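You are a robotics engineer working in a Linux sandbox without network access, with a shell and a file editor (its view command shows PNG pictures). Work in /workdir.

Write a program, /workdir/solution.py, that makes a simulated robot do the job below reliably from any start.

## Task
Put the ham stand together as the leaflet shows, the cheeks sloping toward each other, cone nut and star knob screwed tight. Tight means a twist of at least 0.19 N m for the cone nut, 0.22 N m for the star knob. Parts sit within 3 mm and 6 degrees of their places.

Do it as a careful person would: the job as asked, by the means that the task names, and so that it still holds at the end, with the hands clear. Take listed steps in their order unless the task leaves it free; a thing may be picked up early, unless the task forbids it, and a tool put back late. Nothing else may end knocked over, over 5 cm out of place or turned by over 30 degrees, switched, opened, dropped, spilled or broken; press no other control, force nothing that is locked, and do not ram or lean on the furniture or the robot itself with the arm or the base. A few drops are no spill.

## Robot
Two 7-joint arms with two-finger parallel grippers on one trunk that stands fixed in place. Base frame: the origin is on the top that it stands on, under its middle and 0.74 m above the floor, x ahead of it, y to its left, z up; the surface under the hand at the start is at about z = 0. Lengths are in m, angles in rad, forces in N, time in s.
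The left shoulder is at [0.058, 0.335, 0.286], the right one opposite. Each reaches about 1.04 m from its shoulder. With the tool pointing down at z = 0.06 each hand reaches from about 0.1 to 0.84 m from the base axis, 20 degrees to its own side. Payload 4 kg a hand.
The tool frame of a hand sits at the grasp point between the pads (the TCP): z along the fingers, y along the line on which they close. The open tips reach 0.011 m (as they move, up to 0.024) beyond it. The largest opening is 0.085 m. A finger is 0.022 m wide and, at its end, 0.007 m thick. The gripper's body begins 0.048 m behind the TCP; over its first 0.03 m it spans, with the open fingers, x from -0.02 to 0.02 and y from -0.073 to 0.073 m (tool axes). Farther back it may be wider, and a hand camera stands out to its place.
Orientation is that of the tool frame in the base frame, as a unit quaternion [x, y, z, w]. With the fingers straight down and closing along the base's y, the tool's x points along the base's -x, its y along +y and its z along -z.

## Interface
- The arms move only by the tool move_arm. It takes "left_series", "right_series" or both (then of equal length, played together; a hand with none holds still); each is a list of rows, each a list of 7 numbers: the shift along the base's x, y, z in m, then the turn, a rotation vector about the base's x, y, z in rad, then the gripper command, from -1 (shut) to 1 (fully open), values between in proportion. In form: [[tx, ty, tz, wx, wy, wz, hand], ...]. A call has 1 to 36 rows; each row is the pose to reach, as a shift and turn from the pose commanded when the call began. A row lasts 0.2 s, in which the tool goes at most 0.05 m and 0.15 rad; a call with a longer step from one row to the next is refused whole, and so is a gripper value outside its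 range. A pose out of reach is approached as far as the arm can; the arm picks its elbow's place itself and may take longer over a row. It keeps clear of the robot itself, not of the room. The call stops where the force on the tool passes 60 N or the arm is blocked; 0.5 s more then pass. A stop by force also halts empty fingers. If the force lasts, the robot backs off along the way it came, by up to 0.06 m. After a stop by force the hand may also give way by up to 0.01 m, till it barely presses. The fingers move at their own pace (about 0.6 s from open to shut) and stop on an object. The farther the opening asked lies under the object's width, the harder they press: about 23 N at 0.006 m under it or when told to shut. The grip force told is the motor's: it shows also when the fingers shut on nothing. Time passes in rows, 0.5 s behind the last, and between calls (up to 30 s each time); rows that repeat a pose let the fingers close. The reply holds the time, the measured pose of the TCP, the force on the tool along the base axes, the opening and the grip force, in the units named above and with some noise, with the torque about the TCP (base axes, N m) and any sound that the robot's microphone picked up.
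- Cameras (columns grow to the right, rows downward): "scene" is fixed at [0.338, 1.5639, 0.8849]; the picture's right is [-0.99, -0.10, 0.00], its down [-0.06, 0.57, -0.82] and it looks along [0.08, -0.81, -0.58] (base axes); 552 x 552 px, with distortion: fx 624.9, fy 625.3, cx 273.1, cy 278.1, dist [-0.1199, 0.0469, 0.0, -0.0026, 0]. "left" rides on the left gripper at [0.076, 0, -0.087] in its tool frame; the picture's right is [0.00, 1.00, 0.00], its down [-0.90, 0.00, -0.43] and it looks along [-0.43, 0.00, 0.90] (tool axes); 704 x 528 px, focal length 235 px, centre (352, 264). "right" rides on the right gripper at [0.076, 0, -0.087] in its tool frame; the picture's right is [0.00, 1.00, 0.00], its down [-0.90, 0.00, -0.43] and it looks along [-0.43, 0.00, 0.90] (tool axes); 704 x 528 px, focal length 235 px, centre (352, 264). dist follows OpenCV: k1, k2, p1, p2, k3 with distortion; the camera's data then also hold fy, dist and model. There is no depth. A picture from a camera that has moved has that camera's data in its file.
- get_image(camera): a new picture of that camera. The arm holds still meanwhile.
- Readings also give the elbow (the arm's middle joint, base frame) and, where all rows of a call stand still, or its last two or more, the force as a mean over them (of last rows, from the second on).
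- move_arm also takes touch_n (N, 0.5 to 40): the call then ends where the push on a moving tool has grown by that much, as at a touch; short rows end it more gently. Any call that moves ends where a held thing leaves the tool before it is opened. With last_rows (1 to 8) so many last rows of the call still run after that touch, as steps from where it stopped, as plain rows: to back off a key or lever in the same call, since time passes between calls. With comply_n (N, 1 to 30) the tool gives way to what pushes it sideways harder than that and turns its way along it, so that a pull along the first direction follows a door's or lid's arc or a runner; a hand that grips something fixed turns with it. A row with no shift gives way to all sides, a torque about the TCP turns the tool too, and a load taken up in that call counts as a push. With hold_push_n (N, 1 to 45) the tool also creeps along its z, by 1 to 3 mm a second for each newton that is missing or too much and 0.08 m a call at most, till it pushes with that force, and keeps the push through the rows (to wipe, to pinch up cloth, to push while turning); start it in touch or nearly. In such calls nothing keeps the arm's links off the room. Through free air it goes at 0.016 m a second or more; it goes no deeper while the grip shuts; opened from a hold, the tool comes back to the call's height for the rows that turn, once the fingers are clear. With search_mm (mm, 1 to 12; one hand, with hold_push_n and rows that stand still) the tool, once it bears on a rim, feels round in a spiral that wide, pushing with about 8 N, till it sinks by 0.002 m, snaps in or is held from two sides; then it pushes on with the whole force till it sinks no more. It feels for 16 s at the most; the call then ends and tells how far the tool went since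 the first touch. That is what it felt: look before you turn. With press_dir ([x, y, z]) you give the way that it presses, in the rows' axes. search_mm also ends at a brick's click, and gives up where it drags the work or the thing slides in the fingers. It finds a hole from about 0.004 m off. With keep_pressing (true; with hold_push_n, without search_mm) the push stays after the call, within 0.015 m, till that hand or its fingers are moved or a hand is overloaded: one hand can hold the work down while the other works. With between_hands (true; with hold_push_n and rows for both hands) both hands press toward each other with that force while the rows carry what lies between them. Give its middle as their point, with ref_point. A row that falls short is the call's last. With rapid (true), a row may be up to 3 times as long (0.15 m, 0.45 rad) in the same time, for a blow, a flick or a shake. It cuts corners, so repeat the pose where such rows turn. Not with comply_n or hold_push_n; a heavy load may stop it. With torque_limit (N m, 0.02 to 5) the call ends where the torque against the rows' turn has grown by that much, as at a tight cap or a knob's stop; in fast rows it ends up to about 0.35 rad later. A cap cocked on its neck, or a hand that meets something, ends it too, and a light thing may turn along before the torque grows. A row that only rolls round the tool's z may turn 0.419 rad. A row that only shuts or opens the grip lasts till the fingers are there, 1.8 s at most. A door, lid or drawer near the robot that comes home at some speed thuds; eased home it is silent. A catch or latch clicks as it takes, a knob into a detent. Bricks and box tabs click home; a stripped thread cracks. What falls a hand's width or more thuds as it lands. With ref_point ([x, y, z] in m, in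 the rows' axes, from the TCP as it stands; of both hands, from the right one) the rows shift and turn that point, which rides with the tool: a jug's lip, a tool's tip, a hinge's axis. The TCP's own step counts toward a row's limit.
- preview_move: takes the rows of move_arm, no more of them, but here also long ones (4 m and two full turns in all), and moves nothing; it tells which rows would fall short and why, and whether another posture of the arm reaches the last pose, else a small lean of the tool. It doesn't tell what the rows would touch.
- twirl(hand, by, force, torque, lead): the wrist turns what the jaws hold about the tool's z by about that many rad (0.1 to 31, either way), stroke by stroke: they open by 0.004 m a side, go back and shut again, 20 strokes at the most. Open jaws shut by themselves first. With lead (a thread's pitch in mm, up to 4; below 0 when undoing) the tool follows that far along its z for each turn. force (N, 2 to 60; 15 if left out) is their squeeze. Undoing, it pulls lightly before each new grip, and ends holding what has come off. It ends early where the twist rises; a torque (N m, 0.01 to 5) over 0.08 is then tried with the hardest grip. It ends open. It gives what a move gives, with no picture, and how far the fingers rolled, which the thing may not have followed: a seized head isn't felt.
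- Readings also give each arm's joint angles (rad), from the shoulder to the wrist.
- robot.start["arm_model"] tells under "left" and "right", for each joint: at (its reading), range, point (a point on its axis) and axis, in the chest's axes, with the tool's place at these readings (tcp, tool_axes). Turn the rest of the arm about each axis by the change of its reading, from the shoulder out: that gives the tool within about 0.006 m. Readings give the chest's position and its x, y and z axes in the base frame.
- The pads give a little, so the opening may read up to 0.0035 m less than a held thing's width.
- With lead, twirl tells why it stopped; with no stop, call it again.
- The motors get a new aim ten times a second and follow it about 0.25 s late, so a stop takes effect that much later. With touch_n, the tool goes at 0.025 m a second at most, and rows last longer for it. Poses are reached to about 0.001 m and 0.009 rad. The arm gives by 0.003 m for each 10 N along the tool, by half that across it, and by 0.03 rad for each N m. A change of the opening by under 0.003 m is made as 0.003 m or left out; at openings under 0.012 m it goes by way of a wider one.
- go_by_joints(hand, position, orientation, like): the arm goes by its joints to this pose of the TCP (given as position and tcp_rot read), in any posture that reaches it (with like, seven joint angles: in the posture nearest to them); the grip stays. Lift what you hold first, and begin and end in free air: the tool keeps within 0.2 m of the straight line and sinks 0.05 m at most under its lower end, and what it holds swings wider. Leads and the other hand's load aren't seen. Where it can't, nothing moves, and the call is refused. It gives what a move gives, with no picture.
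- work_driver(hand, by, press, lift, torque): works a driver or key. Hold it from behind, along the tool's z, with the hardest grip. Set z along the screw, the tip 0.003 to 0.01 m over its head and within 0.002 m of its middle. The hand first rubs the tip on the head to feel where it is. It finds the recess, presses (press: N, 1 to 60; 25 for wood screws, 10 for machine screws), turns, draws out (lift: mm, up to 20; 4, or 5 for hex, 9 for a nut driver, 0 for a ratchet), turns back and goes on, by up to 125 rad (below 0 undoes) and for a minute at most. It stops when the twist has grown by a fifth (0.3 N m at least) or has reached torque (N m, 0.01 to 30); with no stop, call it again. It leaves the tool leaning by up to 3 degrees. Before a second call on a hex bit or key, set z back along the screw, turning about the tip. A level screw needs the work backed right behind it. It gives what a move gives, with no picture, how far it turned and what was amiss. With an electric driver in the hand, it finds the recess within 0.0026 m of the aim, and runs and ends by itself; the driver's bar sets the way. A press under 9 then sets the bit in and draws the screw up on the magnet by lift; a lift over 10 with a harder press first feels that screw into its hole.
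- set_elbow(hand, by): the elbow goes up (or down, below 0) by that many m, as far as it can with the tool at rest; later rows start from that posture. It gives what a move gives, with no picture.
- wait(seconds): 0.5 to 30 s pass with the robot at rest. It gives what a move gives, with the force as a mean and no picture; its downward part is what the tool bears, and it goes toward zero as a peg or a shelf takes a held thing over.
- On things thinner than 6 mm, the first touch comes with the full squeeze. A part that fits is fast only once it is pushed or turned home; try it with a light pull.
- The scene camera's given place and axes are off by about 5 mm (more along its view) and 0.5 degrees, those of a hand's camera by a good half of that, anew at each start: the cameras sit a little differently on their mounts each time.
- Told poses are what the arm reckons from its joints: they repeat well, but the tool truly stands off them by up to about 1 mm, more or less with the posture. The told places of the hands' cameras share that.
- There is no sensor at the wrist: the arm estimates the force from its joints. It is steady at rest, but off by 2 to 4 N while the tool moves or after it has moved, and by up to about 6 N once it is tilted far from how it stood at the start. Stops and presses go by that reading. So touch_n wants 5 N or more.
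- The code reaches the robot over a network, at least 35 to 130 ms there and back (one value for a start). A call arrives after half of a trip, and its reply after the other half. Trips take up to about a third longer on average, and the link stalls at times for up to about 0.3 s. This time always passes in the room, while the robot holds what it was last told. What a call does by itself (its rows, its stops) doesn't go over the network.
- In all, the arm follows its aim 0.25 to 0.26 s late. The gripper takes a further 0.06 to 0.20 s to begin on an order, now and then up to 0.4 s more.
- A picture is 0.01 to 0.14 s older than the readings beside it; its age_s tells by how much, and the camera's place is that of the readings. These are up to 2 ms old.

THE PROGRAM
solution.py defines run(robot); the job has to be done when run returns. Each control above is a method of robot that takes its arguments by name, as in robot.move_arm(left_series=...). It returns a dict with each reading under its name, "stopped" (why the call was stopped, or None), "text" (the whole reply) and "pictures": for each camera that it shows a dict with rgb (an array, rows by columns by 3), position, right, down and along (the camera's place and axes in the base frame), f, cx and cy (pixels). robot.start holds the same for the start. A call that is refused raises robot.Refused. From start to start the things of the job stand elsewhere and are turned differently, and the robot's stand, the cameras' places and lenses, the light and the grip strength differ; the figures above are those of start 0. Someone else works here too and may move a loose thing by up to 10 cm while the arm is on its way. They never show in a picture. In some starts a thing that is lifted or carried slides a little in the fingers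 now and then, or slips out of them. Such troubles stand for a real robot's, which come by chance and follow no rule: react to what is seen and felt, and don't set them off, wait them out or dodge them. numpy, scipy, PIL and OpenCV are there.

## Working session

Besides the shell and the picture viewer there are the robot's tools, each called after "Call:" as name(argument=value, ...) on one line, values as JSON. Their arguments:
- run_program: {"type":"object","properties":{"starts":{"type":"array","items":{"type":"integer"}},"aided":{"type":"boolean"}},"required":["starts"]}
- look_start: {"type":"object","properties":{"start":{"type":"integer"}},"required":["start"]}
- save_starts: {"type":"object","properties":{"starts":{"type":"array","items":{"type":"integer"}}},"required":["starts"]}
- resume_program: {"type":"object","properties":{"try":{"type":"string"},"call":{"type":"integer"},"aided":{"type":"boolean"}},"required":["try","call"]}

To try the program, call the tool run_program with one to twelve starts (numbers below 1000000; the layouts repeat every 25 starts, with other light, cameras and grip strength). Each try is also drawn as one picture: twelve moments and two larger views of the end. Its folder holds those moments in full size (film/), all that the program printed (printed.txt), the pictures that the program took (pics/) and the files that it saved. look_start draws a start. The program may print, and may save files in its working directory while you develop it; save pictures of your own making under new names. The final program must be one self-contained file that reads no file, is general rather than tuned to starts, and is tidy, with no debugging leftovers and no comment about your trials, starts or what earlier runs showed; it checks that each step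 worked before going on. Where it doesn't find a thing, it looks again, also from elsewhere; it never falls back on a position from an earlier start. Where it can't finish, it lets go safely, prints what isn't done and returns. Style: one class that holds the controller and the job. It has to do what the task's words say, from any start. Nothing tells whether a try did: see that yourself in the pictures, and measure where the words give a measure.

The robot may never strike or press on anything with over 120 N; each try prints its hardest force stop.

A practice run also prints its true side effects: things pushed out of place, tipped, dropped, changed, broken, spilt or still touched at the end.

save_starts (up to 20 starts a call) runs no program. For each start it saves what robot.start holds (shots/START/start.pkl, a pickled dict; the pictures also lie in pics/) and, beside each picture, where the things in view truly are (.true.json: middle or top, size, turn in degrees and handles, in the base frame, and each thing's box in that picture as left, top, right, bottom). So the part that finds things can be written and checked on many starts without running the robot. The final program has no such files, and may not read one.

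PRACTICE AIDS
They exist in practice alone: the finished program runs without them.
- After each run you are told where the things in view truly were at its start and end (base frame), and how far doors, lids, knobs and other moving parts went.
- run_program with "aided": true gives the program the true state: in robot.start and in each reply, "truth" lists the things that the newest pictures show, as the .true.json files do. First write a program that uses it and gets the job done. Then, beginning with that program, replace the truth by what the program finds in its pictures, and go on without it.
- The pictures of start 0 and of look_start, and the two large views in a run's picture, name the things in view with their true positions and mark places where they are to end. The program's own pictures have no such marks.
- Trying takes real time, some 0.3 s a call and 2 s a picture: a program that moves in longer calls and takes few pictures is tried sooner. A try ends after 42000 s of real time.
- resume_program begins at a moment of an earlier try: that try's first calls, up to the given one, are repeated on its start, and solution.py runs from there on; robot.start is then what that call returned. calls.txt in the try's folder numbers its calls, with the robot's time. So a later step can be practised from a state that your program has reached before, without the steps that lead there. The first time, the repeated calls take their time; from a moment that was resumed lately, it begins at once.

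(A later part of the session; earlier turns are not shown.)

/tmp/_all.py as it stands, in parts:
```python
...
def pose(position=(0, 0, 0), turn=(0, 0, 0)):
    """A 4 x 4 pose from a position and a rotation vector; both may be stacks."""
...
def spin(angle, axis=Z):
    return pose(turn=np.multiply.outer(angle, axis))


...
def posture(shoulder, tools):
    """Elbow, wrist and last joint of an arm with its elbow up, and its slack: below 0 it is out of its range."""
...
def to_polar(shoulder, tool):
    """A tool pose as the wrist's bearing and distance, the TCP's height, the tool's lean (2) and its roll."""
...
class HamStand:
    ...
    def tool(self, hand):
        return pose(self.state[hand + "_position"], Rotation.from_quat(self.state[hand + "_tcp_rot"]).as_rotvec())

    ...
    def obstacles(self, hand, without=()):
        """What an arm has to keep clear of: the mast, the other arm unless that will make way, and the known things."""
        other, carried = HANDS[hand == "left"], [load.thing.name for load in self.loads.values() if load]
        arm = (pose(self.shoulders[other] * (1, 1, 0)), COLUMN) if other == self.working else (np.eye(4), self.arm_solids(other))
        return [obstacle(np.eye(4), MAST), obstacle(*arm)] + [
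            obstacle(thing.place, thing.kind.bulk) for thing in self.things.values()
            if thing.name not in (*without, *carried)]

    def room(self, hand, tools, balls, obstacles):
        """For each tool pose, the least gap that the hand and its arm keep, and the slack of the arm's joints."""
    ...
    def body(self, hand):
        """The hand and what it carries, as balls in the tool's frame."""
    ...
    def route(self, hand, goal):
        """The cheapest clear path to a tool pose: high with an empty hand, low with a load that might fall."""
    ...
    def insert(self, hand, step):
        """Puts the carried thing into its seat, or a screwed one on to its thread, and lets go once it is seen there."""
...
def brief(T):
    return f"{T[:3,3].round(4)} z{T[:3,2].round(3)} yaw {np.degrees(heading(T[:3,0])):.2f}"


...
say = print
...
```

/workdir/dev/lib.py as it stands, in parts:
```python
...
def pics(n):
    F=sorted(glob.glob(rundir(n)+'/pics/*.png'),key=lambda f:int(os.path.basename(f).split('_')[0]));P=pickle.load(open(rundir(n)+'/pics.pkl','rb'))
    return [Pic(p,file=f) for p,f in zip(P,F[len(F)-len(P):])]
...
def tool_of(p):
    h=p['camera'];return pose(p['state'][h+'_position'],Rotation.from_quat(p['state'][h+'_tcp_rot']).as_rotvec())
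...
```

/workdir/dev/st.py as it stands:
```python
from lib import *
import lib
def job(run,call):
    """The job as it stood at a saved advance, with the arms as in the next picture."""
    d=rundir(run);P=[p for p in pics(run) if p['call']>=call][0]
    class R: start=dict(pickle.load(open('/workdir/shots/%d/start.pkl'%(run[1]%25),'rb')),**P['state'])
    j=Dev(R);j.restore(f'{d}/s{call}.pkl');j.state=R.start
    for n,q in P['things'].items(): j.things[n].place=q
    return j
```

Call:
run_program(starts=[126,127,128,130,131,133,134,135,136,139,145,171], aided=true)

```text
start 126: the program ran to its end; ended at 1607 s after 654 calls; force stops 0; side effects: none; picture: runs/025_start126/film.png
truly, at the start (base frame, m): ham stand board middle [0.467, -0.291, 0.02], turned -120.0 degrees; stand post middle [0.167, 0.024, 0.1], turned 59.0 degrees; stand arm middle [0.256, 0.018, 0.009], turned -124.0 degrees; hoof rest middle [0.203, -0.137, 0.049], turned 128.0 degrees; side cheek middle [0.665, -0.436, 0.039], turned 72.0 degrees; side cheek middle [0.73, -0.344, 0.039], turned 126.0 degrees; steel dish middle [0.741, -0.51, 0.008], turned -159.0 degrees; cone nut middle [0.488, -0.552, 0.014], turned 103.0 degrees; star knob middle [0.136, -0.229, 0.014], turned -33.0 degrees; leaflet middle [0.275, -0.58, 0.133], turned 129.0 degrees; cheek holder middle [0.686, -0.615, 0.013], turned 135.0 degrees; parts block middle [0.237, -0.18, 0.013], turned 128.0 degrees
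truly, at the end (base frame, m): ham stand board middle [0.468, -0.291, 0.02], turned -120.0 degrees; stand post middle [0.402, -0.407, 0.106], turned 151.0 degrees; stand arm middle [0.42, -0.377, 0.187], turned -121.0 degrees; hoof rest middle [0.438, -0.346, 0.219], turned 59.0 degrees; side cheek middle [0.432, -0.264, 0.047], turned 60.0 degrees; side cheek middle [0.509, -0.308, 0.047], turned -119.0 degrees; steel dish middle [0.521, -0.2, 0.036], turned -174.0 degrees; cone nut middle [0.52, -0.2, 0.051], turned -79.0 degrees; star knob middle [0.402, -0.407, 0.21], turned 79.0 degrees; leaflet middle [0.275, -0.58, 0.133], turned 129.0 degrees
built 8 calls 654 troubles

start 127: the program ran to its end; ended at 1752 s after 730 calls; force stops 0; side effects: none; picture: runs/025_start127/film.png
truly, at the start (base frame, m): ham stand board middle [0.502, -0.166, 0.02], turned 135.0 degrees; stand post middle [0.205, 0.057, 0.1], turned -97.0 degrees; stand arm middle [0.276, -0.033, 0.009], turned 77.0 degrees; hoof rest middle [0.146, -0.098, 0.049], turned 146.0 degrees; side cheek middle [0.843, -0.503, 0.039], turned 132.0 degrees; side cheek middle [0.426, -0.329, 0.039], turned -81.0 degrees; steel dish middle [0.658, -0.406, 0.008], turned 62.0 degrees; cone nut middle [0.782, -0.544, 0.014], turned 78.0 degrees; star knob middle [0.109, 0.1, 0.014], turned -112.0 degrees; leaflet middle [0.301, -0.53, 0.133], turned 133.0 degrees; cheek holder middle [0.615, -0.545, 0.013], turned 135.0 degrees; parts block middle [0.191, -0.129, 0.013], turned 146.0 degrees
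truly, at the end (base frame, m): ham stand board middle [0.502, -0.165, 0.02], turned 135.0 degrees; stand post middle [0.408, -0.072, 0.106], turned -134.0 degrees; stand arm middle [0.434, -0.098, 0.187], turned 134.0 degrees; hoof rest middle [0.458, -0.123, 0.218], turned 135.0 degrees; side cheek middle [0.843, -0.503, 0.039], turned 132.0 degrees; side cheek middle [0.537, -0.138, 0.047], turned -44.0 degrees; steel dish middle [0.577, -0.239, 0.036], turned 68.0 degrees; cone nut middle [0.577, -0.239, 0.051], turned -100.0 degrees; star knob middle [0.41, -0.073, 0.21], turned 172.0 degrees; leaflet middle [0.301, -0.53, 0.133], turned 133.0 degrees
built 8 calls 730 troubles

start 128: the program ran to its end; ended at 496 s after 220 calls; force stops 0; side effects: none; picture: runs/025_start128/film.png
truly, at the start (base frame, m): ham stand board middle [0.541, -0.192, 0.02], turned 136.0 degrees; stand post middle [0.404, -0.27, 0.1], turned 144.0 degrees; stand arm middle [0.409, 0.084, 0.009], turned -171.0 degrees; hoof rest middle [0.236, -0.006, 0.049], turned 124.0 degrees; side cheek middle [0.857, -0.311, 0.039], turned 169.0 degrees; side cheek middle [0.457, -0.299, 0.039], turned -127.0 degrees; steel dish middle [0.743, -0.341, 0.008], turned 52.0 degrees; cone nut middle [0.83, -0.458, 0.014], turned 104.0 degrees; star knob middle [0.54, -0.006, 0.014], turned -116.0 degrees; parts block middle [0.267, -0.052, 0.013], turned 124.0 degrees; leaflet middle [0.33, -0.496, 0.133], turned 134.0 degrees
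truly, at the end (base frame, m): ham stand board middle [0.541, -0.192, 0.02], turned 136.0 degrees; stand post middle [0.404, -0.27, 0.1], turned 144.0 degrees; stand arm middle [0.409, 0.084, 0.009], turned -171.0 degrees; hoof rest middle [0.236, -0.006, 0.049], turned 124.0 degrees; side cheek middle [0.857, -0.311, 0.039], turned 169.0 degrees; side cheek middle [0.457, -0.299, 0.039], turned -127.0 degrees; steel dish middle [0.743, -0.341, 0.008], turned 52.0 degrees; cone nut middle [0.83, -0.458, 0.014], turned 104.0 degrees; star knob middle [0.54, -0.006, 0.014], turned -116.0 degrees
built 0 calls 220 troubles dish:81 dish:102 dish:109 dish:116 dish:123 dish:130 dish:137 dish:144 dish:151 dish:158 dish:165 dish:172 dish:179 dish:186 dish:193 dish:200 dish:207 dish:214

start 130: the simulator could not run this start; take another

start 131: the program ran to its end; ended at 2516 s after 1187 calls; force stops 0; side effects: none; picture: runs/025_start131/film.png
truly, at the start (base frame, m): ham stand board middle [0.545, -0.282, 0.02], turned 134.0 degrees; stand post middle [0.313, -0.275, 0.1], turned -54.0 degrees; stand arm middle [0.251, 0.021, 0.009], turned -116.0 degrees; hoof rest middle [0.146, -0.083, 0.049], turned 128.0 degrees; side cheek middle [0.768, -0.394, 0.039], turned 13.0 degrees; side cheek middle [0.833, -0.34, 0.039], turned 105.0 degrees; steel dish middle [0.427, -0.381, 0.008], turned 62.0 degrees; cone nut middle [0.567, -0.579, 0.014], turned -29.0 degrees; star knob middle [0.391, -0.066, 0.014], turned -19.0 degrees; leaflet middle [0.316, -0.538, 0.133], turned 139.0 degrees; cheek holder middle [0.686, -0.545, 0.013], turned 135.0 degrees
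truly, at the end (base frame, m): 
built 6 calls 1187 troubles nut:124 cheek:357 knob:650 knob:942

start 133: the program ran to its end; ended at 1374 s after 553 calls; force stops 0; side effects: none; picture: runs/025_start133/film.png
truly, at the start (base frame, m): ham stand board middle [0.516, -0.282, 0.02], turned 37.0 degrees; stand post middle [0.416, -0.027, 0.1], turned 152.0 degrees; stand arm middle [0.514, -0.024, 0.009], turned 126.0 degrees; hoof rest middle [0.229, -0.179, 0.049], turned 149.0 degrees; side cheek middle [0.861, -0.526, 0.039], turned 56.0 degrees; side cheek middle [0.642, -0.532, 0.039], turned 80.0 degrees; steel dish middle [0.763, -0.437, 0.008], turned 158.0 degrees; cone nut middle [0.613, -0.432, 0.014], turned -26.0 degrees; star knob middle [0.33, -0.04, 0.014], turned -145.0 degrees; leaflet middle [0.348, -0.552, 0.133], turned 138.0 degrees; parts block middle [0.276, -0.207, 0.013], turned 149.0 degrees; cheek holder middle [0.756, -0.615, 0.013], turned 135.0 degrees
truly, at the end (base frame, m): ham stand board middle [0.516, -0.281, 0.02], turned 37.0 degrees; stand post middle [0.623, -0.2, 0.106], turned 128.0 degrees; stand arm middle [0.594, -0.221, 0.187], turned 36.0 degrees; hoof rest middle [0.566, -0.242, 0.219], turned 36.0 degrees; side cheek middle [0.539, -0.319, 0.047], turned -143.0 degrees; side cheek middle [0.485, -0.249, 0.047], turned 37.0 degrees; steel dish middle [0.432, -0.345, 0.036], turned 114.0 degrees; cone nut middle [0.432, -0.345, 0.051], turned 90.0 degrees; star knob middle [0.622, -0.201, 0.21], turned 163.0 degrees; leaflet middle [0.348, -0.552, 0.133], turned 138.0 degrees
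built 8 calls 553 troubles

start 134: the program ran to its end; ended at 2848 s after 1320 calls; force stops 11, the hardest at 74 N; side effects: none; picture: runs/025_start134/film.png
truly, at the start (base frame, m): ham stand board middle [0.585, -0.256, 0.02], turned -30.0 degrees; stand post middle [0.37, -0.131, 0.1], turned -135.0 degrees; stand arm middle [0.318, -0.286, 0.009], turned 5.0 degrees; hoof rest middle [0.14, -0.032, 0.049], turned 152.0 degrees; side cheek middle [0.852, -0.549, 0.039], turned 133.0 degrees; side cheek middle [0.552, -0.7, 0.039], turned 102.0 degrees; steel dish middle [0.438, -0.389, 0.008], turned -102.0 degrees; cone nut middle [0.491, -0.484, 0.014], turned 127.0 degrees; star knob middle [0.432, -0.066, 0.014], turned 58.0 degrees; leaflet middle [0.266, -0.565, 0.133], turned 139.0 degrees; cheek holder middle [0.65, -0.58, 0.013], turned 135.0 degrees; parts block middle [0.189, -0.058, 0.013], turned 152.0 degrees
truly, at the end (base frame, m): ham stand board middle [0.585, -0.256, 0.02], turned -31.0 degrees; stand post middle [0.5, -0.52, 0.1], turned 150.0 degrees; stand arm middle [0.469, -0.502, 0.184], turned -30.0 degrees; hoof rest middle [0.14, -0.032, 0.049], turned 152.0 degrees; side cheek middle [0.559, -0.291, 0.047], turned 149.0 degrees; side cheek middle [0.604, -0.215, 0.047], turned -30.0 degrees; steel dish middle [0.495, -0.202, 0.036], turned -98.0 degrees; cone nut middle [0.495, -0.202, 0.051], turned 24.0 degrees; star knob middle [0.499, -0.52, 0.211], turned -69.0 degrees; leaflet middle [0.158, -0.577, 0.133], turned 117.0 degrees
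built 4 calls 1320 troubles knob:540 knob:615 knob:781 arm:893 post:983 post:1125 post:1220 post:1307

start 135: the program ran to its end; ended at 1728 s after 720 calls; force stops 0; side effects: none; picture: runs/025_start135/film.png
truly, at the start (base frame, m): ham stand board middle [0.542, -0.317, 0.02], turned -57.0 degrees; stand post middle [0.151, -0.268, 0.1], turned 84.0 degrees; stand arm middle [0.277, 0.034, 0.009], turned 123.0 degrees; hoof rest middle [0.184, -0.097, 0.049], turned 136.0 degrees; side cheek middle [0.49, -0.493, 0.039], turned 120.0 degrees; side cheek middle [0.523, -0.724, 0.039], turned -26.0 degrees; steel dish middle [0.781, -0.507, 0.008], turned 49.0 degrees; cone nut middle [0.904, -0.496, 0.014], turned 77.0 degrees; star knob middle [0.446, -0.066, 0.014], turned -6.0 degrees; leaflet middle [0.276, -0.534, 0.133], turned 135.0 degrees; parts block middle [0.223, -0.135, 0.013], turned 136.0 degrees; cheek holder middle [0.686, -0.615, 0.013], turned 135.0 degrees
truly, at the end (base frame, m): ham stand board middle [0.542, -0.316, 0.02], turned -58.0 degrees; stand post middle [0.613, -0.427, 0.107], turned -148.0 degrees; stand arm middle [0.593, -0.395, 0.186], turned -59.0 degrees; hoof rest middle [0.575, -0.365, 0.217], turned -60.0 degrees; side cheek middle [0.576, -0.288, 0.047], turned -57.0 degrees; side cheek middle [0.502, -0.335, 0.047], turned 123.0 degrees; steel dish middle [0.486, -0.228, 0.036], turned 91.0 degrees; cone nut middle [0.485, -0.227, 0.051], turned 146.0 degrees; star knob middle [0.611, -0.425, 0.21], turned -65.0 degrees; leaflet middle [0.276, -0.534, 0.133], turned 135.0 degrees
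built 8 calls 720 troubles dish:106 dish:135 dish:166

start 136: the program ran to its end; ended at 1441 s after 590 calls; force stops 0; side effects: none; picture: runs/025_start136/film.png
truly, at the start (base frame, m): ham stand board middle [0.745, -0.282, 0.02], turned 135.0 degrees; stand post middle [0.3, -0.219, 0.1], turned 104.0 degrees; stand arm middle [0.546, -0.064, 0.009], turned 178.0 degrees; hoof rest middle [0.306, -0.026, 0.049], turned 116.0 degrees; side cheek middle [0.585, -0.527, 0.039], turned -125.0 degrees; side cheek middle [0.881, -0.52, 0.039], turned 146.0 degrees; steel dish middle [0.811, -0.61, 0.008], turned -136.0 degrees; cone nut middle [0.635, -0.432, 0.014], turned 121.0 degrees; star knob middle [0.22, 0.044, 0.014], turned 35.0 degrees; leaflet middle [0.348, -0.522, 0.133], turned 135.0 degrees; cheek holder middle [0.721, -0.509, 0.013], turned 135.0 degrees; parts block middle [0.33, -0.075, 0.013], turned 116.0 degrees
truly, at the end (base frame, m): ham stand board middle [0.745, -0.282, 0.02], turned 134.0 degrees; stand post middle [0.652, -0.187, 0.106], turned 135.0 degrees; stand arm middle [0.678, -0.213, 0.187], turned 135.0 degrees; hoof rest middle [0.703, -0.238, 0.218], turned 135.0 degrees; side cheek middle [0.78, -0.255, 0.047], turned -46.0 degrees; side cheek middle [0.717, -0.316, 0.047], turned 135.0 degrees; steel dish middle [0.819, -0.357, 0.036], turned -109.0 degrees; cone nut middle [0.819, -0.357, 0.051], turned -70.0 degrees; star knob middle [0.654, -0.189, 0.21], turned 2.0 degrees; leaflet middle [0.348, -0.522, 0.133], turned 135.0 degrees
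built 8 calls 590 troubles nut:151

start 139: the program ran to its end; ended at 1754 s after 784 calls; force stops 0; side effects: none; picture: runs/025_start139/film.png
truly, at the start (base frame, m): ham stand board middle [0.525, -0.357, 0.02], turned -147.0 degrees; stand post middle [0.371, -0.203, 0.1], turned -65.0 degrees; stand arm middle [0.39, -0.026, 0.009], turned -54.0 degrees; hoof rest middle [0.223, -0.21, 0.049], turned 121.0 degrees; side cheek middle [0.897, -0.485, 0.039], turned -18.0 degrees; side cheek middle [0.869, -0.594, 0.039], turned -172.0 degrees; steel dish middle [0.707, -0.498, 0.008], turned 136.0 degrees; cone nut middle [0.609, -0.744, 0.014], turned 164.0 degrees; star knob middle [0.269, -0.044, 0.014], turned -151.0 degrees; leaflet middle [0.257, -0.549, 0.133], turned 137.0 degrees; parts block middle [0.252, -0.257, 0.013], turned 121.0 degrees
truly, at the end (base frame, m): ham stand board middle [0.525, -0.357, 0.02], turned -147.0 degrees; stand post middle [0.415, -0.429, 0.107], turned -57.0 degrees; stand arm middle [0.447, -0.409, 0.186], turned -148.0 degrees; hoof rest middle [0.477, -0.39, 0.217], turned 33.0 degrees; side cheek middle [0.506, -0.318, 0.047], turned 33.0 degrees; side cheek middle [0.554, -0.391, 0.047], turned -147.0 degrees; steel dish middle [0.613, -0.299, 0.036], turned 159.0 degrees; cone nut middle [0.613, -0.3, 0.051], turned 81.0 degrees; star knob middle [0.418, -0.427, 0.21], turned 152.0 degrees; leaflet middle [0.257, -0.549, 0.133], turned 137.0 degrees
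built 8 calls 784 troubles cheek:256 cheek:337 hoof:608 hoof:720

start 145: the program ran to its end; ended at 1504 s after 625 calls; force stops 0; side effects: none; picture: runs/025_start145/film.png
truly, at the start (base frame, m): ham stand board middle [0.57, -0.372, 0.02], turned 56.0 degrees; stand post middle [0.346, -0.369, 0.1], turned 3.0 degrees; stand arm middle [0.506, -0.135, 0.009], turned 10.0 degrees; hoof rest middle [0.177, -0.116, 0.049], turned 134.0 degrees; side cheek middle [0.674, -0.486, 0.039], turned 48.0 degrees; side cheek middle [0.589, -0.652, 0.039], turned 51.0 degrees; steel dish middle [0.794, -0.45, 0.008], turned -74.0 degrees; cone nut middle [0.904, -0.483, 0.014], turned -59.0 degrees; star knob middle [0.385, -0.276, 0.014], turned 140.0 degrees; leaflet middle [0.263, -0.543, 0.133], turned 131.0 degrees; cheek holder middle [0.686, -0.615, 0.013], turned 135.0 degrees; parts block middle [0.216, -0.155, 0.013], turned 134.0 degrees
truly, at the end (base frame, m): ham stand board middle [0.571, -0.371, 0.02], turned 56.0 degrees; stand post middle [0.645, -0.262, 0.107], turned 56.0 degrees; stand arm middle [0.623, -0.293, 0.186], turned 54.0 degrees; hoof rest middle [0.602, -0.322, 0.217], turned 54.0 degrees; side cheek middle [0.604, -0.4, 0.047], turned -124.0 degrees; side cheek middle [0.531, -0.351, 0.047], turned 56.0 degrees; steel dish middle [0.511, -0.458, 0.036], turned -44.0 degrees; cone nut middle [0.512, -0.458, 0.051], turned 33.0 degrees; star knob middle [0.643, -0.265, 0.21], turned 87.0 degrees; leaflet middle [0.263, -0.543, 0.133], turned 131.0 degrees
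built 8 calls 625 troubles knob:442

start 171: the program ran to its end; ended at 2193 s after 1086 calls; force stops 0; side effects: none; picture: runs/025_start171/film.png
truly, at the start (base frame, m): ham stand board middle [0.51, -0.264, 0.02], turned -151.0 degrees; stand post middle [0.287, -0.248, 0.1], turned 151.0 degrees; stand arm middle [0.218, 0.08, 0.009], turned 60.0 degrees; hoof rest middle [0.27, -0.057, 0.049], turned 118.0 degrees; side cheek middle [0.555, -0.469, 0.039], turned -169.0 degrees; side cheek middle [0.775, -0.711, 0.039], turned -103.0 degrees; steel dish middle [0.75, -0.442, 0.008], turned -60.0 degrees; cone nut middle [0.613, -0.588, 0.014], turned 165.0 degrees; star knob middle [0.405, -0.041, 0.014], turned -37.0 degrees; leaflet middle [0.328, -0.537, 0.133], turned 131.0 degrees; parts block middle [0.296, -0.105, 0.013], turned 118.0 degrees; cheek holder middle [0.721, -0.58, 0.013], turned 135.0 degrees
truly, at the end (base frame, m): ham stand board middle [0.512, -0.25, 0.02], turned -154.0 degrees; stand post middle [0.391, -0.31, 0.106], turned 116.0 degrees; stand arm middle [0.56, -0.459, 0.009], turned 120.0 degrees; hoof rest middle [0.27, -0.057, 0.049], turned 118.0 degrees; side cheek middle [0.497, -0.208, 0.047], turned 26.0 degrees; side cheek middle [0.535, -0.288, 0.047], turned -154.0 degrees; steel dish middle [0.606, -0.203, 0.036], turned -51.0 degrees; cone nut middle [0.606, -0.204, 0.051], turned 66.0 degrees; star knob middle [0.405, -0.041, 0.014], turned -37.0 degrees; leaflet middle [0.328, -0.537, 0.133], turned 131.0 degrees
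built 5 calls 1086 troubles nut:155 arm:436 arm:504 arm:531 arm:590 arm:630 arm:670 arm:713 arm:752 arm:788 arm:824 arm:863 arm:905 arm:945 arm:986 arm:1025 arm:1066
```

```bash
cd /workdir; awk '/===== first/{p=1} /===== post/{p=0} p' runs/025_start127/log.txt | cut -c1-190 | head -70
```

```text
===== first cheek call 251 t 696.5
   locate first cheek 251
    regain first cheek merit 0.69 moved [-0.3 -1.2 0.0] 0.9deg err [-0.3 -0.9 -0.2] tilt 1/0 dyaw -0 #63 0.6s
    seek first cheek v2 r0.12 merit 0.54 err [0.0 -0.4 -0.8] tilt 0/0 dyaw 1 #64 0.9s
    regain first cheek merit 0.63 moved [-0.2 -0.5 -0.7] 1.3deg err [-0.2 -0.2 -0.9] tilt 1/0 dyaw 0 #65 0.3s
    seek first cheek v2 r0.12 tumbled merit 0.61 err [7.1 0.4 3.7] tilt 22/0 dyaw -0 <<<BAD #66 0.7s
    track first cheek 0.84/1 moved [-0.3 0.6 -0.0] [0.5 0.7 1.1] err [-0.1 -0.6 -0.3] tilt 0/0 dyaw 1 #67
   inspect first cheek False False [-111.5 -191.6 -6.5] 35.1deg
   plan first cheek right cost 0.03 direct True grip [0.0 -4.0 50.7] z[ 0.  0. -1.] w0.052000000000000005 lean 0 0.0s
    track first cheek 0.94/1 moved [0.0 0.3 0.0] [-0.  0.  0.] err [-0.1 -0.3 -0.3] tilt 0/0 dyaw 1 #68
    inhand first cheek merit 0.83 moved [-0.4 0.4 1.2] 0.5deg err [-0.5 -0.6 -1.2] tilt 0/0 dyaw -0 #69 0.4s
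    inhand first cheek merit 0.99 moved [-0.0 -0.3 -0.2] 0.3deg err [-0.5 -0.9 -1.7] tilt 0/1 dyaw 0 #70 0.4s
    track board 0.77/1 moved [-0.3 0.1 -0.5] [ 0.  -0.2  0. ] err [0.3 -0.5 -0.2] tilt 0/0 dyaw 0 #71
    inhand first cheek merit 0.98 moved [-0.1 -0.2 0.3] 0.2deg err [-0.6 -0.4 -1.1] tilt 0/0 dyaw 0 #72 0.4s
    lower True [0.1 0.0 0.9] F[ 0.  -0.4  0.2]
    inhand first cheek merit 0.95 moved [0.2 -0.1 -0.4] 0.2deg err [0.1 -0.7 -0.8] tilt 0/0 dyaw 0 #73 0.5s
   locate first cheek 284
    regain first cheek merit 0.83 moved [0.2 -0.0 0.0] 0.2deg err [0.3 -0.7 -0.8] tilt 0/0 dyaw 0 #74 0.7s
    track first cheek 0.79/1 moved [0.1 -0.0 -0.0] [-0. -0. -0.] err [0.3 -0.7 -0.8] tilt 0/0 dyaw 0 #75
    track board 0.90/1 moved [0.1 0.0 0.3] [ 0.1 -0.1  0. ] err [0.3 -0.5 0.1] tilt 0/0 dyaw 0 #76
   inspect first cheek True True [0.4 0.1 0.9] 0.5deg
   review 293
   locate second cheek 297
    regain second cheek merit 0.00 moved [-0.9 2.1 -0.7] 1.4deg err [-111.8 -190.9 -8.9] tilt 0/0 dyaw -38 <<<BAD #77 0.7s
    seek second cheek v2 r0.12 merit 0.15 err [-202.7 -303.2 -20.5] tilt 90/0 dyaw 22 <<<BAD #78 0.8s
    regain second cheek merit 0.01 moved [0.9 2.7 -2.2] 3.1deg err [-110.0 -190.3 -10.5] tilt 3/0 dyaw -38 <<<BAD #79 0.5s
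    seek second cheek v2 r0.12 tumbled merit 0.40 err [-216.9 -309.9 -18.6] tilt 20/0 dyaw -4 <<<BAD #80 0.9s
    regain second cheek merit 0.00 moved [0.8 1.6 -0.1] 0.2deg err [-110.1 -191.4 -8.4] tilt 0/0 dyaw -37 <<<BAD #81 1.1s
    seek second cheek v4 r0.19 merit 0.38 err [-258.4 -297.4 -31.1] tilt 117/0 dyaw -2 <<<BAD #82 1.9s
    regain second cheek merit 0.00 moved [-0.1 1.9 -2.6] 1.0deg err [-111.0 -191.2 -10.9] tilt 1/0 dyaw -38 <<<BAD #83 1.0s
    seek second cheek v4 r0.19 tumbled merit 0.33 err [-222.6 -313.6 -24.2] tilt 72/0 dyaw -3 <<<BAD #84 1.9s
    regain second cheek merit 0.00 moved [1.0 0.7 -0.1] 0.4deg err [-109.9 -192.3 -8.3] tilt 0/0 dyaw -37 <<<BAD #85 1.4s
    seek second cheek v5 r0.26 merit 0.56 err [-5.5 -5.2 17.2] tilt 0/0 dyaw -0 <<<BAD #86 1.7s
    regain second cheek merit 0.00 moved [0.0 0.5 -1.4] 1.1deg err [-110.8 -192.5 -9.7] tilt 1/0 dyaw -38 <<<BAD #87 0.9s
    seek second cheek v5 r0.26 tumbled merit 0.74 err [-0.3 -1.5 9.9] tilt 7/0 dyaw -2 <<<BAD #88 1.7s
    regain second cheek merit 0.01 moved [-0.4 1.3 0.9] 2.1deg err [-111.3 -191.7 -7.3] tilt 0/0 dyaw -39 <<<BAD #89 1.5s
    seek second cheek v7 r0.33 merit 0.62 err [0.1 -0.8 -0.6] tilt 0/0 dyaw -0 #90 2.1s
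    regain second cheek merit 0.01 moved [-1.7 2.5 0.7] 2.7deg err [-112.6 -190.5 -7.5] tilt 1/0 dyaw -40 <<<BAD #91 1.4s
    seek second cheek v7 r0.33 tumbled merit 0.52 err [-3.3 -1.0 -14.8] tilt 18/0 dyaw 2 <<<BAD #92 2.5s
    track second cheek 0.67/2 moved [0.5 0.5 0.1] [ 0.3 -0.3  0.2] err [0.4 -0.5 -0.5] tilt 1/0 dyaw -0 #93
   inspect second cheek False False [62.6 62.7 1.0] 179.8deg
===== second cheek call 333 t 840.5
   locate second cheek 333
    regain second cheek merit 0.70 moved [1.3 0.6 -2.7] 1.0deg err [1.7 0.0 -3.2] tilt 1/0 dyaw -0 #94 0.6s
    track second cheek 0.84/1 moved [0.1 0.0 -0.0] [-0. -0.  0.] err [1.8 0.1 -3.2] tilt 1/0 dyaw -0 #95
   inspect second cheek False False [63.9 63.3 -1.7] 179.6deg
   plan second cheek right cost 0.29 direct True grip [0.0 -4.0 50.7] z[ 0.  0. -1.] w0.052000000000000005 lean 1 0.0s
    track second cheek 0.97/5 moved [-2.6 -1.9 -0.0] [0.  0.  0.5] err [-0.9 -1.8 -3.3] tilt 1/0 dyaw 0 #96
    inhand second cheek merit 0.96 moved [1.4 -0.3 -1.8] 0.6deg err [0.1 -0.4 -0.8] tilt 1/1 dyaw 0 #97 0.4s
    inhand second cheek merit 0.99 moved [1.6 0.1 -0.7] 0.7deg err [0.3 -0.3 -0.4] tilt 1/0 dyaw 0 #98 0.5s
    track board 0.88/1 moved [0.1 0.0 0.2] [-0. -0. -0.] err [0.4 -0.5 0.3] tilt 0/0 dyaw 0 #99
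    inhand second cheek merit 1.02 moved [0.1 0.6 0.4] 0.4deg err [-0.0 -0.4 -1.5] tilt 0/0 dyaw -0 #100 0.7s
    lower True [0.2 -0.4 0.8] F[-0.1 -0.9 -0.3]
    inhand second cheek merit 0.99 moved [-0.1 0.1 0.2] 0.4deg err [0.0 -0.4 -0.8] tilt 0/0 dyaw -0 #101 0.5s
   locate second cheek 370
    regain second cheek merit 0.85 moved [0.3 0.1 0.1] 0.7deg err [0.3 -0.3 -0.7] tilt 1/0 dyaw 0 #102 1.4s
    track second cheek 0.74/1 moved [0.1 0.1 -0.2] [ 0.2 -0.1 -0.1] err [0.3 -0.3 -0.9] tilt 1/0 dyaw -0 #103
    track board 0.87/1 moved [0.1 -0.4 -0.5] [ 0.1 -0.  -0. ] err [0.5 -0.9 -0.1] tilt 0/0 dyaw 0 #104
   inspect second cheek True True [0.4 0.3 1.0] 0.8deg
   review 379
===== first cheek call 504 t 1136.9
   locate first cheek 504
    regain first cheek merit 0.68 moved [0.0 0.0 -0.4] 0.2deg err [0.4 -0.6 -0.5] tilt 1/0 dyaw -0 #139 0.7s
    seek first cheek v2 r0.12 merit 0.58 err [-0.0 -0.5 -0.8] tilt 0/0 dyaw -0 #140 0.8s
    regain first cheek merit 0.65 moved [-0.1 0.1 -0.5] 0.3deg err [0.2 -0.5 -0.7] tilt 1/0 dyaw -0 #141 0.3s
    seek first cheek v2 r0.12 tumbled merit 0.55 err [-12.2 60.7 171.8] tilt 15/0 dyaw 1 <<<BAD #142 0.8s
    track first cheek 0.78/1 moved [-0.3 0.2 -0.1] [ 0.1  0.2 -0. ] err [0.2 -0.5 -0.7] tilt 1/0 dyaw -0 #143
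   inspect first cheek False False [-61.7 -62.2 1.1] 179.5deg
   plan first cheek right cost 1.77 direct True grip [0.0 -4.0 50.7] z[ 0.  0. -1.] w0.052000000000000005 lean 1 0.0s
    track first cheek 0.94/1 moved [-0.3 0.2 0.8] [ 0.1 -0.1  0.6] err [-0.2 -0.3 0.2] tilt 1/0 dyaw 0 #144
```

```bash
cd /workdir && head -75 runs/025_start128/log.txt | tail -48 | cut -c1-200
```

```text
    track leaflet 0.72/1 moved [-0.0 -0.3 3.6] [-1.1  0.4 -0.1] err [10.7 12.2 -0.5] tilt 0/0 dyaw -0 #2
    seek block v6 r0.80 merit 0.89 err [-4.2 0.0 -0.2] tilt 1/0 dyaw 0 #3 10.4s
    track block 0.72/1 moved [0.2 0.0 0.2] [-0.1 -0.8 -0.1] err [-4.2 0.1 0.0] tilt 0/0 dyaw 0 #4
    seek holder v6 r0.80 merit 0.94 at [680.7 -474.5 10.0] z[ 0.01 -0.    1.  ] #5 9.8s
    track holder 0.85/1 moved [-2.4 1.4 3.0] [-0.1 -0.5 -0.1] at [678.2 -473.1 13.0] z[ 0. -0.  1.] #6
    seek post v6 r0.80 merit 0.84 err [-2.0 -0.5 -2.7] tilt 0/0 dyaw -1 #7 14.3s
    track post 0.77/1 moved [-1.0 1.3 2.7] [ 0.3 -0.2  0.9] err [-3.3 0.3 -0.0] tilt 0/0 dyaw -0 #8
    seek arm v6 r0.80 merit 0.98 err [-3.2 0.7 -2.4] tilt 0/0 dyaw -0 #9 11.1s
    track arm 0.91/1 moved [-0.7 -1.6 2.4] [-0.3 -0.2 -0.1] err [-4.0 -0.8 -0.0] tilt 0/0 dyaw -0 #10
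    seek hoof rest v6 r0.80 merit 0.66 err [-4.0 0.1 -0.4] tilt 0/0 dyaw 0 #11 11.0s
    track hoof rest 0.79/1 moved [-0.1 0.0 -0.2] [-0.   0.1  0.1] err [-4.1 0.2 -0.6] tilt 1/0 dyaw 0 #12
    seek first cheek v6 r0.80 merit 0.83 err [13.5 -12.4 -27.5] tilt 118/0 dyaw 4 <<<BAD #13 7.1s
    track first cheek 0.86/1 moved [-0.3 0.2 0.2] [-0.1  0.   0.1] err [13.2 -12.2 -27.3] tilt 118/0 dyaw 4 <<<BAD #14
    seek second cheek v6 r0.80 merit 0.82 err [-10.1 0.8 -0.8] tilt 0/0 dyaw 1 <<<BAD #15 2.6s
    track second cheek 0.89/1 moved [-0.8 0.2 0.6] [ 0.1  0.1 -0.1] err [-10.8 0.8 -0.3] tilt 0/0 dyaw 1 <<<BAD #16
    seek steel dish v6 r0.80 merit 0.78 err [-9.6 0.5 0.6] tilt 0/0 dyaw 0 <<<BAD #17 3.8s
    track steel dish 0.70/1 moved [0.6 -0.2 -0.5] [ 0.2 -0.   0.1] err [-9.0 0.3 0.1] tilt 0/0 dyaw 0 <<<BAD #18
    seek cone nut v6 r0.80 merit 0.65 err [-0.2 -4.1 -1.8] tilt 118/90 dyaw 0 #19 3.6s
    track cone nut 0.73/1 moved [1.0 -0.3 -0.6] [-0.1 -0.2  0.6] err [0.7 -4.4 -2.4] tilt 118/90 dyaw 0 #20
    seek star knob v6 r0.80 merit 0.71 err [-4.9 -0.8 -1.3] tilt 0/0 dyaw 0 #21 3.7s
    track star knob 0.79/1 moved [-0.8 -0.5 1.2] [ 0.  0. -0.] err [-5.7 -1.3 -0.0] tilt 0/0 dyaw 0 #22
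===== steel dish call 38 t 61.0
   locate steel dish 38
  [39] travel FAILED right [ 0.5103 -0.1769  0.1759] z[ 0.  0. -1.] yaw 150.00 [1.306, -0.185, 0.73, 1.81, 0.127, 1.471, 2.18] slack 1.52
  [40] travel FAILED right [ 0.5103 -0.1769  0.1759] z[ 0.  0. -1.] yaw 150.00 [1.306, -0.185, 0.73, 1.81, 0.127, 1.471, 2.18] slack 1.52
  [41] travel FAILED right [ 0.5103 -0.1769  0.1759] z[ 0.  0. -1.] yaw 150.00 [1.306, -0.185, 0.73, 1.81, 0.127, 1.471, 2.18] slack 1.52
  [42] travel FAILED right [ 0.5103 -0.1769  0.1759] z[ 0.  0. -1.] yaw 150.00 [1.306, -0.185, 0.73, 1.81, 0.127, 1.471, 2.18] slack 1.52
  [44] travel FAILED right [ 0.5638 -0.1267  0.1604] z[-0.    -0.565 -0.825] yaw -25.48 [1.306, -0.185, 0.73, 1.81, 0.127, 1.471, 2.18] slack 1.63
  [45] travel FAILED right [ 0.5638 -0.1661  0.1743] z[-0.    -0.296 -0.955] yaw -28.88 [1.306, -0.185, 0.73, 1.81, 0.127, 1.471, 2.18] slack 2.75
  [46] travel FAILED right [ 0.5339 -0.1779  0.1786] z[ 0.209 -0.209 -0.955] yaw -29.33 [1.306, -0.185, 0.73, 1.81, 0.127, 1.471, 2.18] slack 2.63
  [47] travel FAILED right [ 0.5216 -0.2079  0.1776] z[ 0.296 -0.    -0.955] yaw -31.15 [1.306, -0.185, 0.73, 1.81, 0.127, 1.471, 2.18] slack 1.33
  [49] travel FAILED right [ 0.5638 -0.1267  0.1604] z[-0.    -0.565 -0.825] yaw -25.48 [1.306, -0.185, 0.73, 1.81, 0.127, 1.471, 2.18] slack 1.63
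  [50] travel FAILED right [ 0.5638 -0.1661  0.1743] z[-0.    -0.296 -0.955] yaw -28.88 [1.306, -0.185, 0.73, 1.81, 0.127, 1.471, 2.18] slack 2.75
  [51] travel FAILED right [ 0.5339 -0.1779  0.1786] z[ 0.209 -0.209 -0.955] yaw -29.33 [1.306, -0.185, 0.73, 1.81, 0.127, 1.471, 2.18] slack 2.63
  [52] travel FAILED right [ 0.5216 -0.2079  0.1776] z[ 0.296 -0.    -0.955] yaw -31.15 [1.306, -0.185, 0.73, 1.81, 0.127, 1.471, 2.18] slack 1.33
  [54] travel FAILED right [ 0.5638 -0.1267  0.1604] z[-0.    -0.565 -0.825] yaw -25.48 [1.306, -0.185, 0.73, 1.81, 0.127, 1.471, 2.18] slack 1.63
  [55] travel FAILED right [ 0.5638 -0.1661  0.1743] z[-0.    -0.296 -0.955] yaw -28.88 [1.306, -0.185, 0.73, 1.81, 0.127, 1.471, 2.18] slack 2.75
  [56] travel FAILED right [ 0.5339 -0.1779  0.1786] z[ 0.209 -0.209 -0.955] yaw -29.33 [1.306, -0.185, 0.73, 1.81, 0.127, 1.471, 2.18] slack 2.63
  [57] travel FAILED right [ 0.5216 -0.2079  0.1776] z[ 0.296 -0.    -0.955] yaw -31.15 [1.306, -0.185, 0.73, 1.81, 0.127, 1.471, 2.18] slack 1.33
  [59] travel FAILED right [ 0.5638 -0.1267  0.1604] z[-0.    -0.565 -0.825] yaw -25.48 [1.306, -0.185, 0.73, 1.81, 0.127, 1.471, 2.18] slack 1.63
  [60] travel FAILED right [ 0.5638 -0.1661  0.1743] z[-0.    -0.296 -0.955] yaw -28.88 [1.306, -0.185, 0.73, 1.81, 0.127, 1.471, 2.18] slack 2.75
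  [61] travel FAILED right [ 0.5339 -0.1779  0.1786] z[ 0.209 -0.209 -0.955] yaw -29.33 [1.306, -0.185, 0.73, 1.81, 0.127, 1.471, 2.18] slack 2.63
  [62] travel FAILED right [ 0.5216 -0.2079  0.1776] z[ 0.296 -0.    -0.955] yaw -31.15 [1.306, -0.185, 0.73, 1.81, 0.127, 1.471, 2.18] slack 1.33
  [64] travel FAILED right [ 0.5638 -0.1267  0.1604] z[-0.    -0.565 -0.825] yaw -25.48 [1.306, -0.185, 0.73, 1.81, 0.127, 1.471, 2.18] slack 1.63
  [65] travel FAILED right [ 0.5638 -0.1661  0.1743] z[-0.    -0.296 -0.955] yaw -28.88 [1.306, -0.185, 0.73, 1.81, 0.127, 1.471, 2.18] slack 2.75
  [66] travel FAILED right [ 0.5339 -0.1779  0.1786] z[ 0.209 -0.209 -0.955] yaw -29.33 [1.306, -0.185, 0.73, 1.81, 0.127, 1.471, 2.18] slack 2.63
  [67] travel FAILED right [ 0.5216 -0.2079  0.1776] z[ 0.296 -0.    -0.955] yaw -31.15 [1.306, -0.185, 0.73, 1.81, 0.127, 1.471, 2.18] slack 1.33
    calibrate 6 [-0.4 1.3 -2.5] [ 0.29 -0.09 -0.03] err [-3.1 -0.3 -0.8] tilt 1/0 dyaw -1
```

```bash
cd /workdir && head -28 runs/025_start128/log.txt | cut -c1-200; sed -n '76,100p' runs/025_start128/log.txt | cut -c1-200; cat > /tmp/a.py <<'E'
import sys;sys.path.insert(0,'/workdir/dev')
from st import *
j=job((25,128),38);h='right'
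for p in pics((25,128))[:12]: say(p['call'],brief(tool_of(p)),p['state']['right_joint angles'],p['state']['right_elbow'],posture(j.shoulders[h],tool_of(p)).slack.round(2))
S=j.tool(h);G=pose((0.5216,-0.2079,0.1776),(0,0,-.54))@spin(np.pi,X)
say(j.room(h,np.array([S,G]),j.body(h),j.obstacles(h)),to_polar(j.shoulders[h],S),to_polar(j.shoulders[h],G),j.route(h,G) is not None)
E
python3 /tmp/a.py
```

```text
    seek board v3 r0.80 merit 0.60 err [-0.5 -2.9 0.6] tilt 1/0 dyaw -0 #0 2.4s
  [9] travel FAILED right [ 0.518  -0.2077  0.3361] z[-0.209  0.209 -0.955] yaw 150.67 [1.304, -0.183, 0.73, 1.81, 0.126, 1.471, 2.18] slack 1.00
  [10] travel FAILED right [ 0.4925 -0.1975  0.3333] z[ 0.     0.296 -0.955] yaw 121.15 [1.306, -0.185, 0.73, 1.81, 0.127, 1.471, 2.18] slack 1.92
  [11] travel FAILED right [ 0.5401 -0.1853  0.3371] z[ 0.     0.296 -0.955] yaw 90.00 [1.306, -0.185, 0.73, 1.81, 0.127, 1.471, 2.18] slack 2.22
  [12] travel FAILED right [ 0.5401 -0.2716  0.327 ] z[ 0.     0.565 -0.825] yaw 90.00 [1.306, -0.185, 0.73, 1.81, 0.127, 1.471, 2.18] slack 1.95
  [14] travel FAILED right [ 0.6873 -0.1034  0.3104] z[ 0.296 -0.    -0.955] yaw 0.00 [1.306, -0.185, 0.73, 1.81, 0.127, 1.471, 2.18] slack 1.64
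  [15] travel FAILED right [ 0.6776 -0.0936  0.3104] z[ 0.     0.296 -0.955] yaw 90.00 [1.306, -0.185, 0.73, 1.81, 0.127, 1.471, 2.18] slack 0.48
  [16] travel FAILED right [ 0.6129 -0.2068  0.3695] z[ 0.     0.565 -0.825] yaw 124.97 [1.306, -0.185, 0.73, 1.81, 0.127, 1.471, 2.18] slack 1.49
  [17] travel FAILED right [ 0.5656 -0.1441  0.3705] z[ 0.     0.296 -0.955] yaw 151.12 [1.306, -0.185, 0.73, 1.81, 0.127, 1.471, 2.18] slack 1.17
  [19] travel FAILED right [ 0.7258 -0.0994  0.3768] z[ 0.399  0.399 -0.825] yaw 62.99 [1.306, -0.185, 0.73, 1.81, 0.127, 1.471, 2.18] slack 1.94
  [20] travel FAILED right [ 0.7732 -0.1468  0.3768] z[ 0.399  0.399 -0.825] yaw 27.01 [1.306, -0.185, 0.73, 1.81, 0.127, 1.471, 2.18] slack 1.09
  [21] travel FAILED right [ 0.6653 -0.078   0.3579] z[ 0.399  0.399 -0.825] yaw 95.47 [1.306, -0.185, 0.73, 1.81, 0.127, 1.471, 2.18] slack 2.66
  [22] travel FAILED right [ 0.726  -0.0575  0.3793] z[ 0.565 -0.    -0.825] yaw 0.00 [1.306, -0.185, 0.73, 1.81, 0.127, 1.471, 2.18] slack 1.71
  [24] travel FAILED right [ 0.8101 -0.1237  0.3428] z[ 0.565 -0.    -0.825] yaw -64.52 [1.306, -0.185, 0.73, 1.81, 0.127, 1.471, 2.18] slack 1.08
  [25] travel FAILED right [ 0.8028 -0.0322  0.3579] z[ 0.399  0.399 -0.825] yaw 95.47 [1.306, -0.185, 0.73, 1.81, 0.127, 1.471, 2.18] slack 0.20
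  [26] travel FAILED right [ 0.6747 -0.0428  0.4222] z[ 0.399  0.399 -0.825] yaw 122.53 [1.306, -0.185, 0.73, 1.81, 0.127, 1.471, 2.18] slack 2.01
  [27] travel FAILED right [ 0.77   -0.1681  0.4468] z[ 0.565 -0.    -0.825] yaw -64.52 [1.306, -0.185, 0.73, 1.81, 0.127, 1.471, 2.18] slack 0.81
  [29] travel FAILED right [ 0.5401 -0.6172  0.3104] z[-0.    -0.296 -0.955] yaw -90.00 [1.306, -0.185, 0.73, 1.81, 0.127, 1.471, 2.18] slack 2.64
  [30] travel FAILED right [ 0.5401 -0.5978  0.3104] z[ 0.     0.296 -0.955] yaw 90.00 [1.306, -0.185, 0.73, 1.81, 0.127, 1.471, 2.18] slack 0.79
  [31] travel FAILED right [ 0.5498 -0.6075  0.3104] z[ 0.296 -0.    -0.955] yaw 0.00 [1.306, -0.185, 0.73, 1.81, 0.127, 1.471, 2.18] slack 2.94
  [32] travel FAILED right [ 0.4754 -0.612   0.3845] z[-0.    -0.296 -0.955] yaw -121.15 [1.306, -0.185, 0.73, 1.81, 0.127, 1.471, 2.18] slack 2.15
  [34] travel FAILED right [ 0.6342 -0.0078  0.3768] z[ 0.399  0.399 -0.825] yaw 62.99 [1.306, -0.185, 0.73, 1.81, 0.127, 1.471, 2.18] slack 2.65
  [35] travel FAILED right [ 0.6588 -0.0693  0.3695] z[ 0.     0.565 -0.825] yaw 124.97 [1.306, -0.185, 0.73, 1.81, 0.127, 1.471, 2.18] slack 0.91
  [36] travel FAILED right [ 0.6815 -0.0551  0.3768] z[ 0.399  0.399 -0.825] yaw 27.01 [1.306, -0.185, 0.73, 1.81, 0.127, 1.471, 2.18] slack 2.62
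  [37] travel FAILED right [0.5852 0.0726 0.3613] z[ 0.209  0.209 -0.955] yaw 120.64 [1.306, -0.185, 0.73, 1.81, 0.127, 1.471, 2.18] slack 1.22
    calibrate 6 [-0.3 2.0 -3.2] [ 0.42 -0.16 -0.07] err [-3.8 -0.4 -1.0] tilt 0/0 dyaw -1
    seek leaflet v6 r0.60 merit 0.73 err [9.7 10.1 -3.7] tilt 1/0 dyaw -0 #1 14.9s
    track leaflet 0.72/1 moved [-0.0 -0.3 3.6] [-1.1  0.4 -0.1] err [10.7 12.2 -0.5] tilt 0/0 dyaw -0 #2
  [70] travel FAILED right [ 0.6517 -0.3153  0.1907] z[ 0.399 -0.399 -0.825] yaw -95.47 [1.306, -0.185, 0.73, 1.81, 0.127, 1.471, 2.18] slack 1.28
  [71] travel FAILED right [ 0.7041 -0.2331  0.1763] z[ 0.399 -0.399 -0.825] yaw 32.53 [1.306, -0.185, 0.73, 1.81, 0.127, 1.471, 2.18] slack 2.74
  [72] travel FAILED right [ 0.6869 -0.2159  0.1597] z[ 0.399 -0.399 -0.825] yaw 57.47 [1.306, -0.185, 0.73, 1.81, 0.127, 1.471, 2.18] slack 2.65
  [73] travel FAILED right [ 0.6048 -0.2683  0.1453] z[ 0.399 -0.399 -0.825] yaw -174.53 [1.306, -0.185, 0.73, 1.81, 0.127, 1.471, 2.18] slack 1.95
  [75] travel FAILED right [ 0.7041 -0.2331  0.1763] z[ 0.399 -0.399 -0.825] yaw 32.53 [1.306, -0.185, 0.73, 1.81, 0.127, 1.471, 2.18] slack 2.74
  [76] travel FAILED right [ 0.6869 -0.2159  0.1597] z[ 0.399 -0.399 -0.825] yaw 57.47 [1.306, -0.185, 0.73, 1.81, 0.127, 1.471, 2.18] slack 2.65
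  [77] travel FAILED right [ 0.6616 -0.2115  0.1453] z[ 0.399 -0.399 -0.825] yaw 84.53 [1.306, -0.185, 0.73, 1.81, 0.127, 1.471, 2.18] slack 2.48
  [78] travel FAILED right [ 0.635  -0.2209  0.137 ] z[ 0.399 -0.399 -0.825] yaw 117.01 [1.306, -0.185, 0.73, 1.81, 0.127, 1.471, 2.18] slack 2.28
    regain steel dish merit 0.71 moved [0.7 0.2 0.4] 0.1deg err [-8.3 0.5 0.5] tilt 0/0 dyaw 0 <<<BAD #23 1.1s
    track steel dish 0.70/1 moved [0.4 -0.1 -0.4] [0.1 0.  0. ] err [-7.9 0.4 0.1] tilt 0/0 dyaw 0 #24
   inspect steel dish False False [122.3 -74.8 -24.6] 0.0deg
   plan steel dish right cost 3.66 direct True grip [54.9 0.0 28.4] z[-0.62  0.   -0.79] w0.0035 lean 38 0.1s
  [81] travel FAILED right [ 0.6381 -0.3784  0.0914] z[ 0.574  0.223 -0.788] yaw -68.74 [1.306, -0.185, 0.73, 1.81, 0.127, 1.471, 2.18] slack 0.55
steel dish: the steel dish is out of reach; trying again
!! TROUBLE 81 RuntimeError: the steel dish is out of reach
   review 83
  [85] travel FAILED right [ 0.4858 -0.193   0.3033] z[ 0.     0.296 -0.955] yaw 121.15 [1.297, -0.175, 0.702, 1.55, 0.117, 1.724, 2.19] slack 1.93
  [86] travel FAILED right [ 0.5377 -0.1798  0.3074] z[ 0.     0.296 -0.955] yaw 90.00 [1.297, -0.175, 0.702, 1.55, 0.117, 1.724, 2.19] slack 2.59
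  [87] travel FAILED right [ 0.5252 -0.1668  0.3063] z[ 0.209  0.209 -0.955] yaw 60.67 [1.297, -0.175, 0.702, 1.55, 0.117, 1.724, 2.19] slack 1.63
  [88] travel FAILED right [ 0.4479 -0.1405  0.2898] z[ 0.  0. -1.] yaw 150.00 [1.297, -0.175, 0.702, 1.55, 0.117, 1.724, 2.19] slack 1.84
   locate steel dish 89
  [91] travel FAILED right [ 0.6528 -0.3152  0.1907] z[ 0.399 -0.399 -0.825] yaw -95.47 [1.297, -0.175, 0.702, 1.55, 0.117, 1.724, 2.19] slack 1.29
  [92] travel FAILED right [ 0.7052 -0.233   0.1763] z[ 0.399 -0.399 -0.825] yaw 32.53 [1.297, -0.175, 0.702, 1.55, 0.117, 1.724, 2.19] slack 2.74
  [93] travel FAILED right [ 0.688  -0.2158  0.1597] z[ 0.399 -0.399 -0.825] yaw 57.47 [1.297, -0.175, 0.702, 1.55, 0.117, 1.724, 2.19] slack 2.66
  [94] travel FAILED right [ 0.6059 -0.2682  0.1453] z[ 0.399 -0.399 -0.825] yaw -174.53 [1.297, -0.175, 0.702, 1.55, 0.117, 1.724, 2.19] slack 1.96
13 [ 0.303  -0.2223  0.36  ] z[ 0.001 -0.004 -1.   ] yaw 159.02 [1.306, -0.185, 0.73, 1.81, 0.127, 1.471, 2.18] [0.048, -0.4021, 0.6999] -1.53
18 [ 0.3029 -0.2223  0.36  ] z[ 0.001 -0.004 -1.   ] yaw 159.02 [1.306, -0.185, 0.73, 1.81, 0.127, 1.471, 2.18] [0.048, -0.4021, 0.6999] -1.53
23 [ 0.3029 -0.2223  0.36  ] z[-0.001 -0.004 -1.   ] yaw 159.02 [1.306, -0.185, 0.73, 1.81, 0.127, 1.471, 2.18] [0.048, -0.4021, 0.6999] -1.52
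28 [ 0.303  -0.2223  0.36  ] z[ 0.001 -0.004 -1.   ] yaw 159.13 [1.306, -0.185, 0.73, 1.81, 0.127, 1.471, 2.18] [0.048, -0.4021, 0.6999] -1.53
33 [ 0.303  -0.2223  0.36  ] z[ 0.001 -0.004 -1.   ] yaw 159.13 [1.306, -0.185, 0.73, 1.81, 0.127, 1.471, 2.18] [0.048, -0.4021, 0.6999] -1.53
38 [ 0.3029 -0.2223  0.36  ] z[ 0.001 -0.004 -1.   ] yaw 159.13 [1.306, -0.185, 0.73, 1.81, 0.127, 1.471, 2.18] [0.048, -0.4021, 0.6999] -1.53
43 [ 0.303  -0.2223  0.36  ] z[ 0.001 -0.004 -1.   ] yaw 159.13 [1.306, -0.185, 0.73, 1.81, 0.127, 1.471, 2.18] [0.048, -0.4021, 0.6999] -1.53
48 [ 0.303  -0.2223  0.36  ] z[ 0.001 -0.004 -1.   ] yaw 159.02 [1.306, -0.185, 0.73, 1.81, 0.127, 1.471, 2.18] [0.048, -0.4021, 0.6999] -1.53
53 [ 0.303  -0.2223  0.36  ] z[ 0.001 -0.004 -1.   ] yaw 159.02 [1.306, -0.185, 0.73, 1.81, 0.127, 1.471, 2.18] [0.048, -0.4021, 0.6999] -1.53
58 [ 0.3029 -0.2223  0.36  ] z[ 0.001 -0.004 -1.   ] yaw 159.13 [1.306, -0.185, 0.73, 1.81, 0.127, 1.471, 2.18] [0.048, -0.4021, 0.6999] -1.53
63 [ 0.303  -0.2223  0.36  ] z[-0.001 -0.004 -1.   ] yaw 159.13 [1.306, -0.185, 0.73, 1.81, 0.127, 1.471, 2.18] [0.048, -0.4021, 0.6999] -1.52
68 [ 0.303  -0.2223  0.36  ] z[ 0.001 -0.004 -1.   ] yaw 159.02 [1.306, -0.185, 0.73, 1.81, 0.127, 1.471, 2.18] [0.048, -0.4021, 0.6999] -1.53
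(array([-1.    ,  0.0266]), array([-1.5284,  3.0921])) [ 0.4224  0.266   0.36   -0.0044  0.0006  2.3551] [ 0.2585  0.4776  0.1776 -0.      0.     -0.7985] False
```

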